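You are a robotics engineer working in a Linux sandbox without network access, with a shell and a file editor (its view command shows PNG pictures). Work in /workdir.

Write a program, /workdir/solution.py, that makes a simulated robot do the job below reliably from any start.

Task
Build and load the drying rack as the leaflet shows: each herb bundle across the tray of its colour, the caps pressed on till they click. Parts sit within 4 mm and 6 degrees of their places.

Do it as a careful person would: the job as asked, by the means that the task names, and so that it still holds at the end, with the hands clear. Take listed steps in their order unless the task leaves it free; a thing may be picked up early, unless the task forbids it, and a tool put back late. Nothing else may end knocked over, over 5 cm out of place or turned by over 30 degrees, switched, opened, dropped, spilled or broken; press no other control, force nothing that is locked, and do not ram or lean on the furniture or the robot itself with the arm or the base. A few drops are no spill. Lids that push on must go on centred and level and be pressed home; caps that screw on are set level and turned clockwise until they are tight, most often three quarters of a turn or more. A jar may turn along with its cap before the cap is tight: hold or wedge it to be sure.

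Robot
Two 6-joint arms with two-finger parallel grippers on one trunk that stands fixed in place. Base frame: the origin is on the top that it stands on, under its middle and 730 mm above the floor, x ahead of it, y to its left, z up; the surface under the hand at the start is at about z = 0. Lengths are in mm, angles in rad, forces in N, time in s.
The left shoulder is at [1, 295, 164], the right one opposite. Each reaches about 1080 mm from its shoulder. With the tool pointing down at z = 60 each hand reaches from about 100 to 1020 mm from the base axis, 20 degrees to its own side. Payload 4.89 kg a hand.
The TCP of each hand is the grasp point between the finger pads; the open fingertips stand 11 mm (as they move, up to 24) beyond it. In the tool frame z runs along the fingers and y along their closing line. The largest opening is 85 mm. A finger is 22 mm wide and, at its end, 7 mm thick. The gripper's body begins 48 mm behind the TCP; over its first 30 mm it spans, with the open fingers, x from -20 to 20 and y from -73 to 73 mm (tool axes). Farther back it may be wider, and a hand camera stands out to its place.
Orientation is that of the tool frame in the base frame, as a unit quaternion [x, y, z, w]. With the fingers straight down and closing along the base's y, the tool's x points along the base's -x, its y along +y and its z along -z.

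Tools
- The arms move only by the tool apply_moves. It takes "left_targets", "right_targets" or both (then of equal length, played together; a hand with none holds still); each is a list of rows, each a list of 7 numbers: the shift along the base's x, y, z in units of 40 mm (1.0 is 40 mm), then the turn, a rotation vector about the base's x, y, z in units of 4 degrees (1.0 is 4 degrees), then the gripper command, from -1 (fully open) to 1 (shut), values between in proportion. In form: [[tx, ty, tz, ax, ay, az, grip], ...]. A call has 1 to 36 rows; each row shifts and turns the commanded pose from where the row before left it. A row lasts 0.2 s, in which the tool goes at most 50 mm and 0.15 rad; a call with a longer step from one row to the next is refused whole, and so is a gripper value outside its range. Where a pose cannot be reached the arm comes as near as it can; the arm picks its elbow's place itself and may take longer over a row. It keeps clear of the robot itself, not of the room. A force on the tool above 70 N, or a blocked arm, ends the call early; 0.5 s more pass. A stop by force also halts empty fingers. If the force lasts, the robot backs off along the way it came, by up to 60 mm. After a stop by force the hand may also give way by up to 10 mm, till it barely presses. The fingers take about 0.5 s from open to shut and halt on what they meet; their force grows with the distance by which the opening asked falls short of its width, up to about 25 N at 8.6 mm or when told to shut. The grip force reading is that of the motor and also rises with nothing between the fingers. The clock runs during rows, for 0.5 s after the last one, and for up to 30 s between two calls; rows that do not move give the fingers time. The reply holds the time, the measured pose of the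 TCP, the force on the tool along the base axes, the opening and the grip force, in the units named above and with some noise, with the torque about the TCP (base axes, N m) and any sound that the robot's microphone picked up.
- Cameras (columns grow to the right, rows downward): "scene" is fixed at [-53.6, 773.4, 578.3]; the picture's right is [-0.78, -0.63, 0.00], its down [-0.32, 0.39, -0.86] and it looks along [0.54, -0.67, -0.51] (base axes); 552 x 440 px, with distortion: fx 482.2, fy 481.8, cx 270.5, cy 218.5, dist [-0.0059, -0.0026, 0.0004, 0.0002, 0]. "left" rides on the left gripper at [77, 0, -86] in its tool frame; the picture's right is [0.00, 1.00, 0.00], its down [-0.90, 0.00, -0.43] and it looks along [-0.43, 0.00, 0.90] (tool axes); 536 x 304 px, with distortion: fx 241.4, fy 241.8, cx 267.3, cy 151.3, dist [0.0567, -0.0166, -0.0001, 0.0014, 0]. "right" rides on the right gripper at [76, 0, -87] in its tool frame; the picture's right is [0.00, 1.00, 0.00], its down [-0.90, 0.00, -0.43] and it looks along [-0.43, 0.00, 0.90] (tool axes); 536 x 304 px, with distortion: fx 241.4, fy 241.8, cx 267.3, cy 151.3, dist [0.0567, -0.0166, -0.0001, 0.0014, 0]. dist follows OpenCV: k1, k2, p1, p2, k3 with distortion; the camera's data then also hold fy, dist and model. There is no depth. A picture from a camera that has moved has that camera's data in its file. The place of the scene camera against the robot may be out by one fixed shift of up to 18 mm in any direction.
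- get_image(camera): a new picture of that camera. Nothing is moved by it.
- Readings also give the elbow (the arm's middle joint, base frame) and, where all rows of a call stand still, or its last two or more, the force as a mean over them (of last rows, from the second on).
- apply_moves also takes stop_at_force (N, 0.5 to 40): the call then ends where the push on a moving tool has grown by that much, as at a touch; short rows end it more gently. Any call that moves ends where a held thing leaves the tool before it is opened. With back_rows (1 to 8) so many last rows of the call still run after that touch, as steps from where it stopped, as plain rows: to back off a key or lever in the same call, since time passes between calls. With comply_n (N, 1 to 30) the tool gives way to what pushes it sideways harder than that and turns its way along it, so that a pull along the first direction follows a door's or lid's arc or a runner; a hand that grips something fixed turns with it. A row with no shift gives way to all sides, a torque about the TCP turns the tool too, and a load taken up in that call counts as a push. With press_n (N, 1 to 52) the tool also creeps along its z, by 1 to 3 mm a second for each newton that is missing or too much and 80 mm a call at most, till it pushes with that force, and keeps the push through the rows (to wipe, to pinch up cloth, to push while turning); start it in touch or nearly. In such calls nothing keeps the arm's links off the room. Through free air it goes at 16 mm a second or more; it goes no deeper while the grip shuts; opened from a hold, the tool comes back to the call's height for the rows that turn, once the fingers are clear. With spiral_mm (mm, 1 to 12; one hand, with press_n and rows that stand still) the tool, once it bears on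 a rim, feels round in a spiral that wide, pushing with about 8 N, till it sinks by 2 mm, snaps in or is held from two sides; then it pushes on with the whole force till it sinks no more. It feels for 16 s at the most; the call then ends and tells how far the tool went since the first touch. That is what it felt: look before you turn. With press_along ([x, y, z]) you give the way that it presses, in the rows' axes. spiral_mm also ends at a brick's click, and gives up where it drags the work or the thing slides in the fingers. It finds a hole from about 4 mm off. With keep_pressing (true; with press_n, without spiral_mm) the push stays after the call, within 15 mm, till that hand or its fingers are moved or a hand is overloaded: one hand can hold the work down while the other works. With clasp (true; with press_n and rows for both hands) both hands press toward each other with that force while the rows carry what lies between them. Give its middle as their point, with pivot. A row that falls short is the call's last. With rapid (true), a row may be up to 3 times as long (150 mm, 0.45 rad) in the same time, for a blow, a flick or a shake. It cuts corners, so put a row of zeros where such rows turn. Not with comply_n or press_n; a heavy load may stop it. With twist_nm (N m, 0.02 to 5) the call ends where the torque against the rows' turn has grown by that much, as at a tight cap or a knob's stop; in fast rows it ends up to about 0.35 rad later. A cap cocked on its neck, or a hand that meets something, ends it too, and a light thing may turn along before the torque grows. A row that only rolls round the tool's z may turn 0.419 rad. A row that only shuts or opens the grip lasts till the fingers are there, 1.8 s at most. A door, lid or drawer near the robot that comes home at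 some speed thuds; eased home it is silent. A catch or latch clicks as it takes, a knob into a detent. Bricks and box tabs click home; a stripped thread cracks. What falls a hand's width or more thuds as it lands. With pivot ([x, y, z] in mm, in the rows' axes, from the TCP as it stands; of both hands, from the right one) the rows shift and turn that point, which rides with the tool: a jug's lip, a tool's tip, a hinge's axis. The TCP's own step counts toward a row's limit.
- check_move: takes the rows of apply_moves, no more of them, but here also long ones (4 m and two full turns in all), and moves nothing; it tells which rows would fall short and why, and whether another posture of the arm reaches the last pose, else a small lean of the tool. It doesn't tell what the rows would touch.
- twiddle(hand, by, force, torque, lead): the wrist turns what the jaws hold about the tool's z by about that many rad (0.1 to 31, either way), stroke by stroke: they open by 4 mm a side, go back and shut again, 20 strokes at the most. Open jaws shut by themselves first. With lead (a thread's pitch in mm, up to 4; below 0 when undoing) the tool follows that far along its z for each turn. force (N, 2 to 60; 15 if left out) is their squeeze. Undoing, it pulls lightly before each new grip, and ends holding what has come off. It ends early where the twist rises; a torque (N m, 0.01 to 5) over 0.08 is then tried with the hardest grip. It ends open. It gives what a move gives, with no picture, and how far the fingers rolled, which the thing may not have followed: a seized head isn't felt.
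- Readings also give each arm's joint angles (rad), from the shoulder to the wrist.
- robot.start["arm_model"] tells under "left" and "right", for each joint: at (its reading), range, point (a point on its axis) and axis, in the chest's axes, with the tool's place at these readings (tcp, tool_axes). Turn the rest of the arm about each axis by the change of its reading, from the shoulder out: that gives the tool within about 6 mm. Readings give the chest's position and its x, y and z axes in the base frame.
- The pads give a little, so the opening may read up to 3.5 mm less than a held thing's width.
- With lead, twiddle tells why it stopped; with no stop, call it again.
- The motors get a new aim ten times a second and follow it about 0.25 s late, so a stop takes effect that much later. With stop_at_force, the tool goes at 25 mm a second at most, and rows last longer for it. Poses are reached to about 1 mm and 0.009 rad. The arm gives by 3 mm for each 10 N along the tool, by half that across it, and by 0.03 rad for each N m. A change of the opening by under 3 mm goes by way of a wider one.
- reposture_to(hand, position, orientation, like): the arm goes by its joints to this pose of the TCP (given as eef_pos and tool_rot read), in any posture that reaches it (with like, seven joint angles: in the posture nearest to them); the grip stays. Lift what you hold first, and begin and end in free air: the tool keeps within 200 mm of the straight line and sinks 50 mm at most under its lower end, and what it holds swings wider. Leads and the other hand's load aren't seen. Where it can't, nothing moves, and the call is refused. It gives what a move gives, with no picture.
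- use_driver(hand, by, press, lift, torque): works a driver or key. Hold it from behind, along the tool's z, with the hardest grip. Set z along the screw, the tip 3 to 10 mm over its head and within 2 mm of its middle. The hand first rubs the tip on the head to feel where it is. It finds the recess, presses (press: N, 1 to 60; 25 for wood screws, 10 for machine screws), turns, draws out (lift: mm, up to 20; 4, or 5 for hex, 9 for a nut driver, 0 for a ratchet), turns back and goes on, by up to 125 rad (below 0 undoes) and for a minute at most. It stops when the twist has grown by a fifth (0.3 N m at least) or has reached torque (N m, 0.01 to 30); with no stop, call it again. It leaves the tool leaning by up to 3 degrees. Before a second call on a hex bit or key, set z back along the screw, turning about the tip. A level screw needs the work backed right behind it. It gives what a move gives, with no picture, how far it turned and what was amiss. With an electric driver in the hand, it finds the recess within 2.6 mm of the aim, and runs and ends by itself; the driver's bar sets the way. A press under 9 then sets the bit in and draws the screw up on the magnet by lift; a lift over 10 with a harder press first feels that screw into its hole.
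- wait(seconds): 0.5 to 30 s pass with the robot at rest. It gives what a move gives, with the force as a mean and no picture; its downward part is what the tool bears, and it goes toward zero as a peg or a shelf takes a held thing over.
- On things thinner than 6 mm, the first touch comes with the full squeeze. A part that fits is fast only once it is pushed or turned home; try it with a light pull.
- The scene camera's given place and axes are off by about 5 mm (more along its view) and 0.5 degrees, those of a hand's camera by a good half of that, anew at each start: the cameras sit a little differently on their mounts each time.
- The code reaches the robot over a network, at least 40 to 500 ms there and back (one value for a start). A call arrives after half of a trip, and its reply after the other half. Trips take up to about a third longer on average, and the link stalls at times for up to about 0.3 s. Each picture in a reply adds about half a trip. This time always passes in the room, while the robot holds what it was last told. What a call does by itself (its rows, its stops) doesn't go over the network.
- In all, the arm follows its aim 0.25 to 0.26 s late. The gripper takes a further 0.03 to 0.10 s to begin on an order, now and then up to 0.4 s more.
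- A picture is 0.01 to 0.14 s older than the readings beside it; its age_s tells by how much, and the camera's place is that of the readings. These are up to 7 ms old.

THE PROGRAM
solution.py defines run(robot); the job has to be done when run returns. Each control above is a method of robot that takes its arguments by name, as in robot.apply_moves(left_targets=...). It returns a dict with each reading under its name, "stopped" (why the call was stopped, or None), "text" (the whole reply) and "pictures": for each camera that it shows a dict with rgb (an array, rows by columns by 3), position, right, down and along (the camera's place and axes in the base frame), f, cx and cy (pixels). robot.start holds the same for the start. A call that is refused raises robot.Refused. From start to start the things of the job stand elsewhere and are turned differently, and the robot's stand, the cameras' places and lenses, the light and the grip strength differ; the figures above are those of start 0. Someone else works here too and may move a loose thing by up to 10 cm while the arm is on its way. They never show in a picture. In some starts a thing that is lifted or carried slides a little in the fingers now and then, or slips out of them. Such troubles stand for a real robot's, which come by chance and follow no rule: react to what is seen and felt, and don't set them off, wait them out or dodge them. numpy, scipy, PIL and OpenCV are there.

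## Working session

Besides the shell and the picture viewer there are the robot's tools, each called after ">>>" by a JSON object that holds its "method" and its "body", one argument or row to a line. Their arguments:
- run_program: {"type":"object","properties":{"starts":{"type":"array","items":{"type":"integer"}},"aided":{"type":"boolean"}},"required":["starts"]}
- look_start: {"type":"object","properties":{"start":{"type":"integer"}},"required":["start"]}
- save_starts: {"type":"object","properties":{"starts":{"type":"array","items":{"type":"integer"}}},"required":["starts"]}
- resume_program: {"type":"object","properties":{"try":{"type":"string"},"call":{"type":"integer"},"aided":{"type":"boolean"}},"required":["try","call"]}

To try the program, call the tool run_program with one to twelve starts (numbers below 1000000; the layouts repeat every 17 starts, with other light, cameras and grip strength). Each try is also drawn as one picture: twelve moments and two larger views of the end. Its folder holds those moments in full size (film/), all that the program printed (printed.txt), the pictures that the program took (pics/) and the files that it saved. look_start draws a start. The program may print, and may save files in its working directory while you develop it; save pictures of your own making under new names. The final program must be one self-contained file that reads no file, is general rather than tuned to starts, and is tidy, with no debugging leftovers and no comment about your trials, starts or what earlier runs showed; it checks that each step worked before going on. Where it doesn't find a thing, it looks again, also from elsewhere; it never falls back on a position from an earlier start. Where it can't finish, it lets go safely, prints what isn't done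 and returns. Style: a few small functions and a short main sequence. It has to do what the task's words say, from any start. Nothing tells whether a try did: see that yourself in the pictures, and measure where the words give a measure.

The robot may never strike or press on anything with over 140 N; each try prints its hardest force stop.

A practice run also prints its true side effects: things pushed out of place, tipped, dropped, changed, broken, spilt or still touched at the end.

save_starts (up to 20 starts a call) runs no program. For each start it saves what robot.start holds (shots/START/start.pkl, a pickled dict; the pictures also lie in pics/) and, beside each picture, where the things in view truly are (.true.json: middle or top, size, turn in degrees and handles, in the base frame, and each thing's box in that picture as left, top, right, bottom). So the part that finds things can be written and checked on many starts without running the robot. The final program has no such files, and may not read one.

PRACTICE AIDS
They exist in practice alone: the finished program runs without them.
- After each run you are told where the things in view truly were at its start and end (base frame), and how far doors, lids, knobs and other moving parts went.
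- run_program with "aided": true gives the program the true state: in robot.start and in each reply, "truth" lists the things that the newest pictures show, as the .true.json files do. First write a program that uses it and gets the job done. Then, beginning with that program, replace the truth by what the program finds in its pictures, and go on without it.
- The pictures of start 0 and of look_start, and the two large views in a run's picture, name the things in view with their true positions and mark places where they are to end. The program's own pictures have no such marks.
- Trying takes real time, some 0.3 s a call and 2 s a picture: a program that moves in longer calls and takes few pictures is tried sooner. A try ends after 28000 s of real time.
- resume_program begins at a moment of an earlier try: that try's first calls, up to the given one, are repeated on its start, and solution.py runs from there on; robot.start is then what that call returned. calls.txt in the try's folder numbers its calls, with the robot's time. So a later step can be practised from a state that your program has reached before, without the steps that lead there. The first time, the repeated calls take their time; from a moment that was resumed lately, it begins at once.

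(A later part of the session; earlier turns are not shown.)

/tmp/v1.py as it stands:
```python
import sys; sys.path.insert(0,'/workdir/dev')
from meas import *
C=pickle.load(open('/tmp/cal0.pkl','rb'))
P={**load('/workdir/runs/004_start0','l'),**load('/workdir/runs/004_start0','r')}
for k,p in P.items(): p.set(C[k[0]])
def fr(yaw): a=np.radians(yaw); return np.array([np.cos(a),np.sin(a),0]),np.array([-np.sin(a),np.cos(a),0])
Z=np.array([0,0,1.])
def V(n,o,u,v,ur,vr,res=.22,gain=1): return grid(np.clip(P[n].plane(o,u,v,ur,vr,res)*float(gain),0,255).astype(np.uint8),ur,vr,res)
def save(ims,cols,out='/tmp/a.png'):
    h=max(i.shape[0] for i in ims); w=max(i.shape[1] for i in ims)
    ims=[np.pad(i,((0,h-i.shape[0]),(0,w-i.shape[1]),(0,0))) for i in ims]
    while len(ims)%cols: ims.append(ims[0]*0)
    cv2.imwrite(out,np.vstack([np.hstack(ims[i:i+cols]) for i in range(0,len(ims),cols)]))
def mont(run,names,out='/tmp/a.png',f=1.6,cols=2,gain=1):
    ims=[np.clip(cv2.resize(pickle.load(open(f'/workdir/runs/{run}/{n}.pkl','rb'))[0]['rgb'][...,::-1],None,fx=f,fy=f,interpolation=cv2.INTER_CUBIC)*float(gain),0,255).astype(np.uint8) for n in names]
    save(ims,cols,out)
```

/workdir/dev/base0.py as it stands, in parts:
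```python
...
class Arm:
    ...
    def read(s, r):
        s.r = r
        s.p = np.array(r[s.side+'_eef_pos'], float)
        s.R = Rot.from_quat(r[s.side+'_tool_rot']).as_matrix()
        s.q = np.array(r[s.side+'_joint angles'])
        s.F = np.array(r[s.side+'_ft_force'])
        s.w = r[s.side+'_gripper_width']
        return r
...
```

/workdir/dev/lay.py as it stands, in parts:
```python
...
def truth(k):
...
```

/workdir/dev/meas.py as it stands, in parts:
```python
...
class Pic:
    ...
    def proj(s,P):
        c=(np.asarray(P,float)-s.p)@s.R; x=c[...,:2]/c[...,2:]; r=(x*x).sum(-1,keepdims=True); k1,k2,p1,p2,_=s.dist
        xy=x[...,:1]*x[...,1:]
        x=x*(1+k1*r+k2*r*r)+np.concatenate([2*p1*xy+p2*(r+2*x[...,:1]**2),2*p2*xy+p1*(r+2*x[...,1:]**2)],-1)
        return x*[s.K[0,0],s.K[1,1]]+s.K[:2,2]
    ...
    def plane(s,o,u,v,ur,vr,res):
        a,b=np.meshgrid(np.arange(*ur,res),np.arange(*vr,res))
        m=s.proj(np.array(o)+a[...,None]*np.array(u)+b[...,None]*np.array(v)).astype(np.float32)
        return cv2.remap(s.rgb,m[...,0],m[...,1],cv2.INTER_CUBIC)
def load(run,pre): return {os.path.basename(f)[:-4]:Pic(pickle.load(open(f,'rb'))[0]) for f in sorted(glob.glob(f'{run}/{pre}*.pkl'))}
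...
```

View /tmp/a.png

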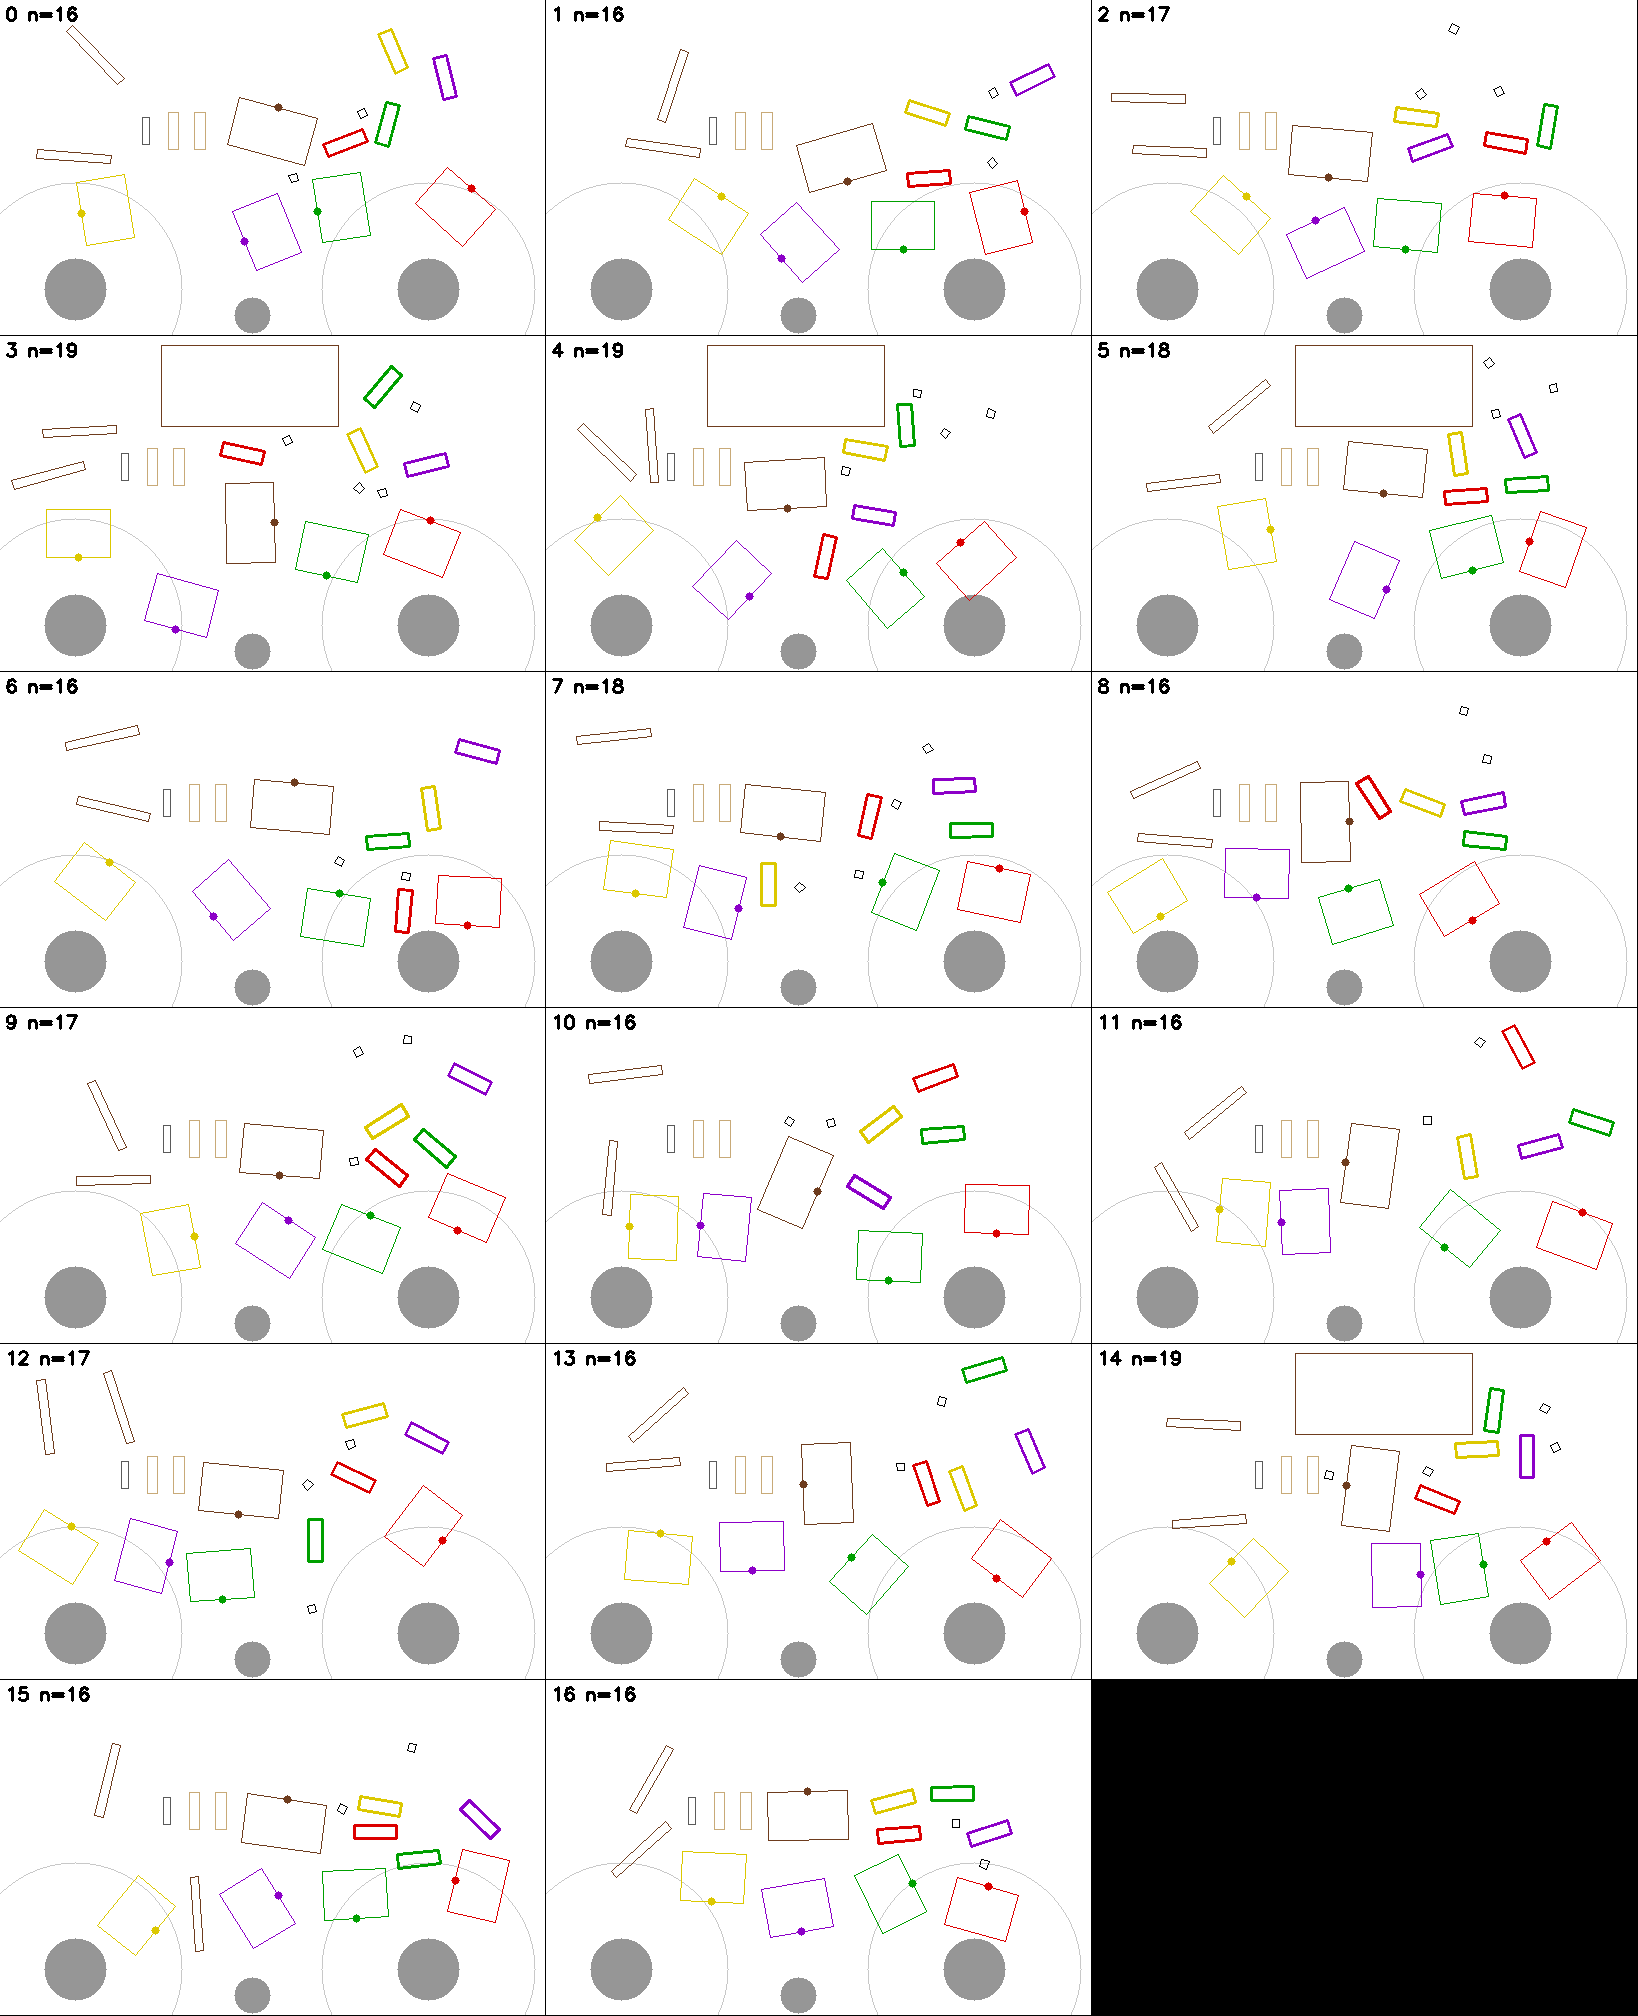

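```bash
cd /workdir; cat > /tmp/a.py <<'E'
import sys; sys.path.insert(0,'/workdir/dev')
import pickle,glob,cv2,numpy as np
ims=[]
for k in range(17):
    f=glob.glob(f'/workdir/runs/00[78]_start{k}/rs2.pkl')[0]
    im=pickle.load(open(f,'rb'))[0]['rgb'][...,::-1].copy(); cv2.putText(im,str(k),(5,25),0,.8,(255,255,255),2); ims.append(im)
ims.append(ims[0]*0)
cv2.imwrite('/tmp/a.png',np.vstack([np.hstack(ims[i:i+3]) for i in range(0,18,3)]))
E
python3 /tmp/a.py
```

```text
(no output)
```

View /tmp/a.png

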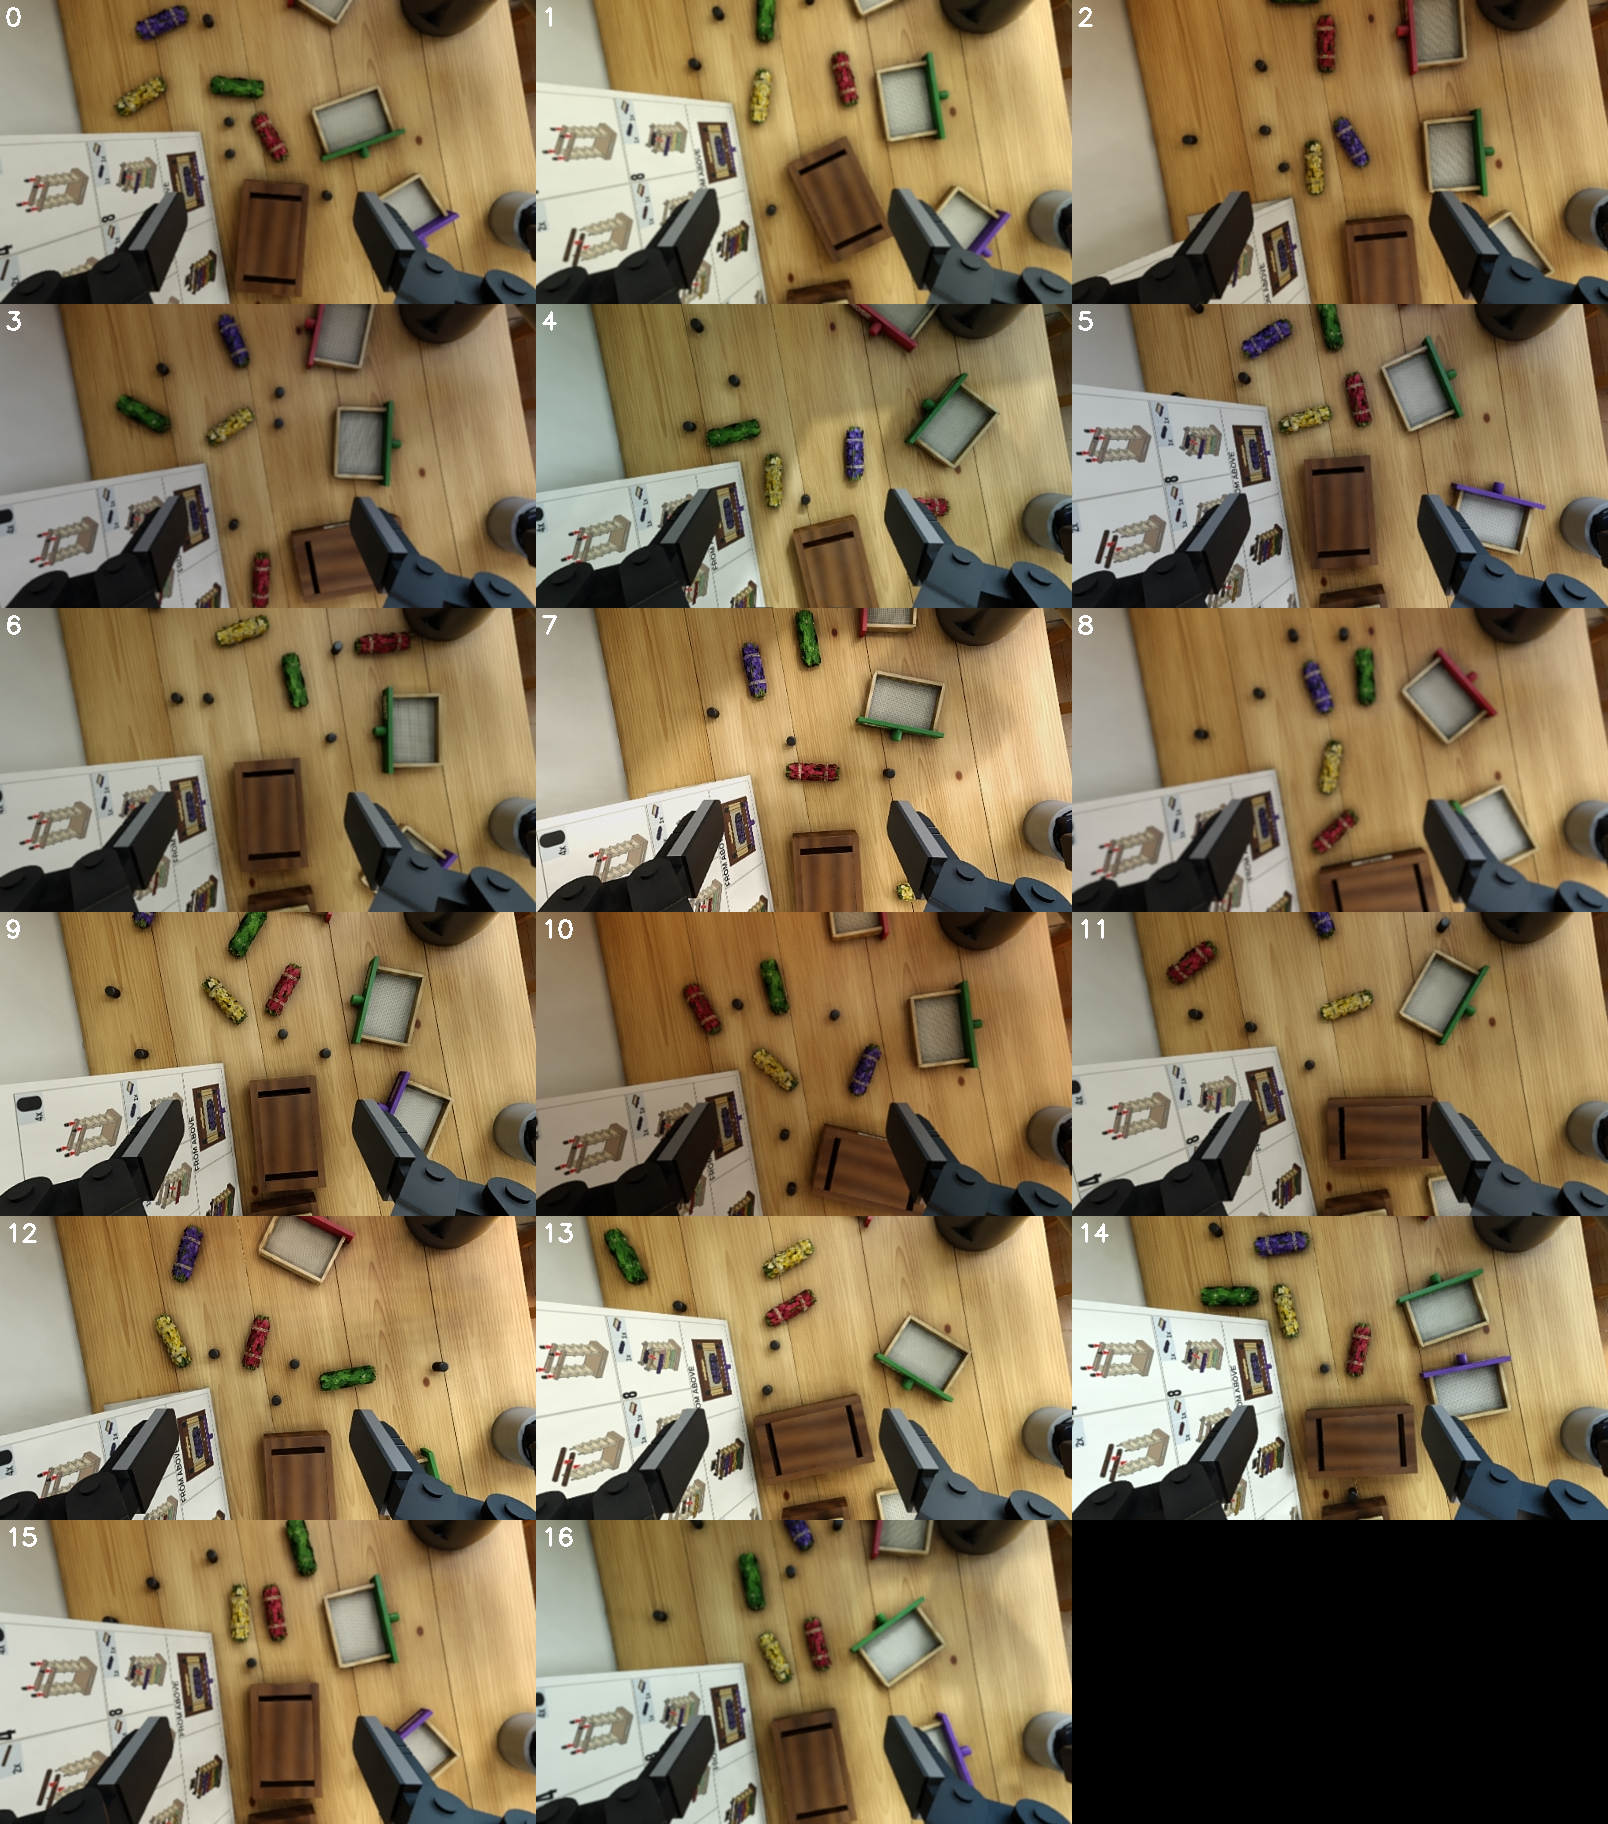

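```bash
cd /workdir; cat > /tmp/a.py <<'E'
import sys; sys.path.insert(0,'/workdir/dev')
from meas import *; from lay import truth
import collections
D=collections.defaultdict(list)
def grid3(xs,ys,z): return np.array([[x,y,z] for x in xs for y in ys],float)
for k in range(17):
    run=glob.glob(f'/workdir/runs/00[78]_start{k}')[0]; T=truth(k)
    for h in 'lr':
        P=load(run,h+'s'); tabs=[]
        for n,p in P.items():
            im=p.rgb[:180].reshape(-1,3).astype(float)+4
            a=np.log(im[:,0]/im[:,1]); b=np.log(im[:,2]/im[:,1])
            w=(a>.05)&(b<-.25)&(im[:,1]>np.percentile(im[:,1],35)); tabs.append(np.median(im[w],0))
        tab=np.median(tabs,0)
        if h=='r': print(k,np.round(tabs).astype(int).tolist())
        for n,p in P.items():
            def samp(name,W):
                uv=p.proj(W); ok=(uv[:,0]>5)&(uv[:,0]<530)&(uv[:,1]>5)&((uv[:,1]<180)|((abs(uv[:,0]-268)<70)&(uv[:,1]<298)))
                if not ok.all(): return
                c=np.log((p.rgb[np.round(uv[:,1]).astype(int),np.round(uv[:,0]).astype(int)]+4.)/tab)
                D[name].append(np.c_[c[:,1],c[:,0]-c[:,1],c[:,2]-c[:,1]])
            for t in T:
                R=Rot.from_euler('z',t['yaw'],degrees=True).as_matrix(); o=np.array([*t['centre'][:2],0]); nm=t['name']
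                if np.hypot(*(o[:2]-p.p[:2]))>300: continue
                f=lambda L:L@R.T+o
                if 'tray' in nm:
                    samp(nm,f(grid3(range(-65,66,10),[-34],24))); samp('mesh',f(grid3(range(-40,41,10),[0,10,20],2))); samp('wall',f(grid3(range(-50,51,10),[55],16)))
                if 'bundle' in nm: samp(nm,f(grid3(range(-38,39,4),[-6,0,6],15)))
                if 'foot' in nm: samp(nm,f(grid3(range(-50,51,10),[-40,0,40],32))); samp('slot',f(grid3([-71,71],range(-30,31,10),32)))
                if 'rail' in nm: samp(nm,f(grid3([-55,-45,-35,-25,-15,15,25,35,45,55],[0],12)))
                if 'cap' in nm: samp(nm,f(grid3([-2,0,2],[-2,0,2],12)))
            if n=='rs0': samp('table',grid3(range(400,700,20),range(-620,-560,20),0))
            if n=='ls0': samp('table',grid3(range(400,700,20),range(500,540,20),0))
            if n=='ls2' or n=='rs2': samp('table2',grid3(range(90,130,10),range(-200,200,20),0)[::1][(0 if n=='rs2' else 10):(10 if n=='rs2' else 20)]+[60,0,0])
            if n=='rs2': samp('paper',grid3([600,601],[T[1]['centre'][1]-232-180],100))
for n,v in D.items():
    v=np.vstack(v); print(f'{n:20s}',len(v),*[np.percentile(v[:,i],[3,16,50,84,97]).round(2) for i in range(3)])
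E
python3 /tmp/a.py
```

```text
0 [[166, 134, 80], [141, 108, 62], [167, 138, 87], [157, 124, 72]]
1 [[177, 145, 84], [188, 151, 85], [200, 170, 107], [187, 155, 90]]
2 [[155, 126, 77], [143, 110, 76], [166, 129, 76], [153, 117, 65]]
3 [[123, 98, 62], [130, 97, 57], [140, 113, 76], [131, 104, 66]]
4 [[158, 139, 88], [142, 120, 69], [153, 135, 87], [153, 134, 83]]
5 [[145, 119, 80], [139, 109, 69], [157, 133, 92], [143, 118, 80]]
6 [[177, 147, 92], [165, 133, 79], [162, 138, 92], [161, 134, 84]]
7 [[215, 175, 111], [142, 108, 61], [203, 166, 109], [207, 168, 104]]
8 [[176, 140, 87], [152, 113, 65], [169, 136, 87], [148, 118, 73]]
9 [[158, 128, 79], [155, 123, 73], [181, 152, 100], [175, 144, 90]]
10 [[175, 137, 86], [163, 117, 79], [156, 114, 66], [172, 123, 65]]
11 [[163, 131, 79], [153, 117, 67], [168, 139, 89], [158, 127, 77]]
12 [[176, 145, 91], [160, 117, 64], [189, 155, 100], [168, 137, 85]]
13 [[175, 145, 91], [168, 136, 82], [205, 175, 118], [183, 153, 95]]
14 [[176, 145, 89], [159, 128, 74], [181, 155, 103], [167, 138, 83]]
15 [[172, 146, 97], [175, 139, 85], [190, 158, 104], [171, 139, 87]]
16 [[158, 134, 80], [140, 113, 63], [171, 150, 99], [171, 144, 86]]
top rail             830 [-1.27 -1.02 -0.79 -0.63 -0.5 ] [0.11 0.17 0.22 0.28 0.33] [-0.18 -0.12 -0.04  0.06  0.17]
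table                510 [-0.83 -0.56 -0.06  0.11  0.22] [-0.13 -0.04 -0.    0.08  0.2 ] [-0.18 -0.08  0.04  0.12  0.33]
yellow drying tray   462 [-0.21  0.02  0.17  0.23  0.28] [-0.13 -0.07 -0.05 -0.02  0.02] [-1.04 -0.92 -0.76 -0.41  0.09]
mesh                 3159 [-0.1   0.03  0.17  0.27  0.39] [-0.25 -0.22 -0.19 -0.17 -0.11] [0.24 0.34 0.39 0.43 0.47]
wall                 1243 [-0.6  -0.09  0.13  0.24  0.33] [-0.18 -0.14 -0.11 -0.06  0.07] [-0.14  0.11  0.21  0.28  0.33]
rack foot            1353 [-1.03 -0.88 -0.71 -0.58 -0.39] [0.07 0.15 0.19 0.24 0.27] [-0.17 -0.1  -0.03  0.06  0.25]
slot                 546 [-3.6  -3.37 -2.76 -2.06 -1.11] [0.13 0.27 0.44 0.64 0.9 ] [-0.62 -0.24  0.01  0.34  0.52]
purple drying tray   336 [-0.83 -0.68 -0.53 -0.36 -0.18] [-0.05  0.02  0.07  0.14  0.21] [0.54 0.87 1.13 1.27 1.38]
mint bundle          2400 [-1.26 -0.88 -0.55 -0.31 -0.12] [-1.05 -0.93 -0.81 -0.68 -0.53] [-1.32 -0.87 -0.64 -0.49 -0.27]
chamomile bundle     2880 [-0.89 -0.38 -0.05  0.13  0.25] [-0.17 -0.13 -0.08 -0.03  0.04] [-1.98 -0.78 -0.35 -0.09  0.1 ]
rose bundle          3300 [-2.5  -1.91 -1.42 -0.82 -0.26] [0.08 0.38 0.91 1.24 1.61] [-0.2   0.19  0.48  0.72  0.85]
lavender bundle      2460 [-1.95 -1.53 -1.11 -0.63 -0.22] [-0.18 -0.09  0.02  0.13  0.25] [0.37 0.66 1.07 1.32 1.49]
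dowel cap            1125 [-1.77 -1.6  -1.4  -1.06 -0.59] [-0.3  -0.22 -0.13 -0.04  0.06] [-0.1   0.18  0.32  0.42  0.53]
red drying tray      294 [-1.4  -1.16 -0.85 -0.5  -0.12] [0.08 0.27 0.64 0.89 1.07] [-0.05  0.37  0.53  0.61  0.66]
green drying tray    392 [-0.46 -0.31 -0.18 -0.03  0.05] [-0.95 -0.88 -0.75 -0.45 -0.25] [-0.29 -0.18 -0.05  0.08  0.25]
paper                20 [-0.12 -0.05  0.43  0.51  0.56] [-0.23 -0.23 -0.21  0.01  0.01] [-0.11 -0.08  0.4   0.47  0.47]
```

```bash
cd /workdir; cat > /tmp/a.py <<'E'
import sys; sys.path.insert(0,'/workdir/dev')
from meas import *; from lay import truth
for k in range(17):
    run=glob.glob(f'/workdir/runs/00[78]_start{k}')[0]; T=truth(k)
    P=load(run,'?s')
    def edge(p,o,u,v,ur,vr):
        im=p.plane(o,u,v,ur,vr,1).astype(float)+4; b=np.median(np.log(im[...,2]/im[...,1])+(0 if p is not P['ls0'] or u[0] else np.log(im[...,1])),0); g=abs(np.diff(cv2.blur(b[None],(3,1))[0])); return ur[0]+g.argmax()+.5
    print(k,'holder',T[1]['centre'][1]-32,'right',edge(P['rs0'],(0,0,0),(0,1,0),(1,0,0),(-780,-540),(360,540)),'back',edge(P['rs0'],(0,0,0),(1,0,0),(0,1,0),(690,775),(-470,-340)),edge(P['ls0'],(0,0,0),(1,0,0),(0,1,0),(690,775),(330,470)),'left',edge(P['ls0'],(0,0,0),(0,1,0),(1,0,0),(480,700),(360,540)),[ (t['centre'],t['size'],t['yaw']) for t in T if 'leaf' in t['name']])
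E
python3 /tmp/a.py; cat > /tmp/b.py <<'E'
exec(open('/tmp/v1.py').read())
mont('004_start0',['l_lad0','l_lad1','l_lad2','l_lad3','l_sign0','l_foot0'],f=1.6)
E
python3 /tmp/b.py
```

```text
0 holder 155.0 right -642.5 back 747.5 742.5 left 555.5 []
1 holder 105.0 right -694.5 back 745.5 746.5 left 503.5 []
2 holder 205.0 right -597.5 back 748.5 742.5 left 606.5 []
3 holder 205.0 right -592.5 back 743.5 741.5 left 601.5 [([632.0, 5.0, 133.0], [420.0, 193.0, 265.0], -90.0)]
4 holder 205.0 right -594.5 back 742.5 743.5 left 606.5 [([632.0, 5.0, 133.0], [420.0, 193.0, 265.0], -90.0)]
5 holder 105.0 right -697.5 back 744.5 743.5 left 501.5 [([632.0, -95.0, 133.0], [420.0, 193.0, 265.0], -90.0)]
6 holder 105.0 right -699.5 back 741.5 750.5 left 502.5 []
7 holder 205.0 right -593.5 back 746.5 744.5 left 609.5 []
8 holder 205.0 right -594.5 back 744.5 739.5 left 602.5 []
9 holder 105.0 right -694.5 back 745.5 741.5 left 502.5 []
10 holder 205.0 right -596.5 back 746.5 744.5 left 604.5 []
11 holder 105.0 right -691.5 back 740.5 741.5 left 500.5 []
12 holder 205.0 right -597.5 back 747.5 745.5 left 604.5 []
13 holder 105.0 right -702.5 back 747.5 747.5 left 506.5 []
14 holder 105.0 right -694.5 back 743.5 742.5 left 505.5 [([632.0, -95.0, 133.0], [420.0, 193.0, 265.0], -90.0)]
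15 holder 105.0 right -701.5 back 748.5 742.5 left 504.5 []
16 holder 155.0 right -646.5 back 748.5 746.5 left 552.5 []
```

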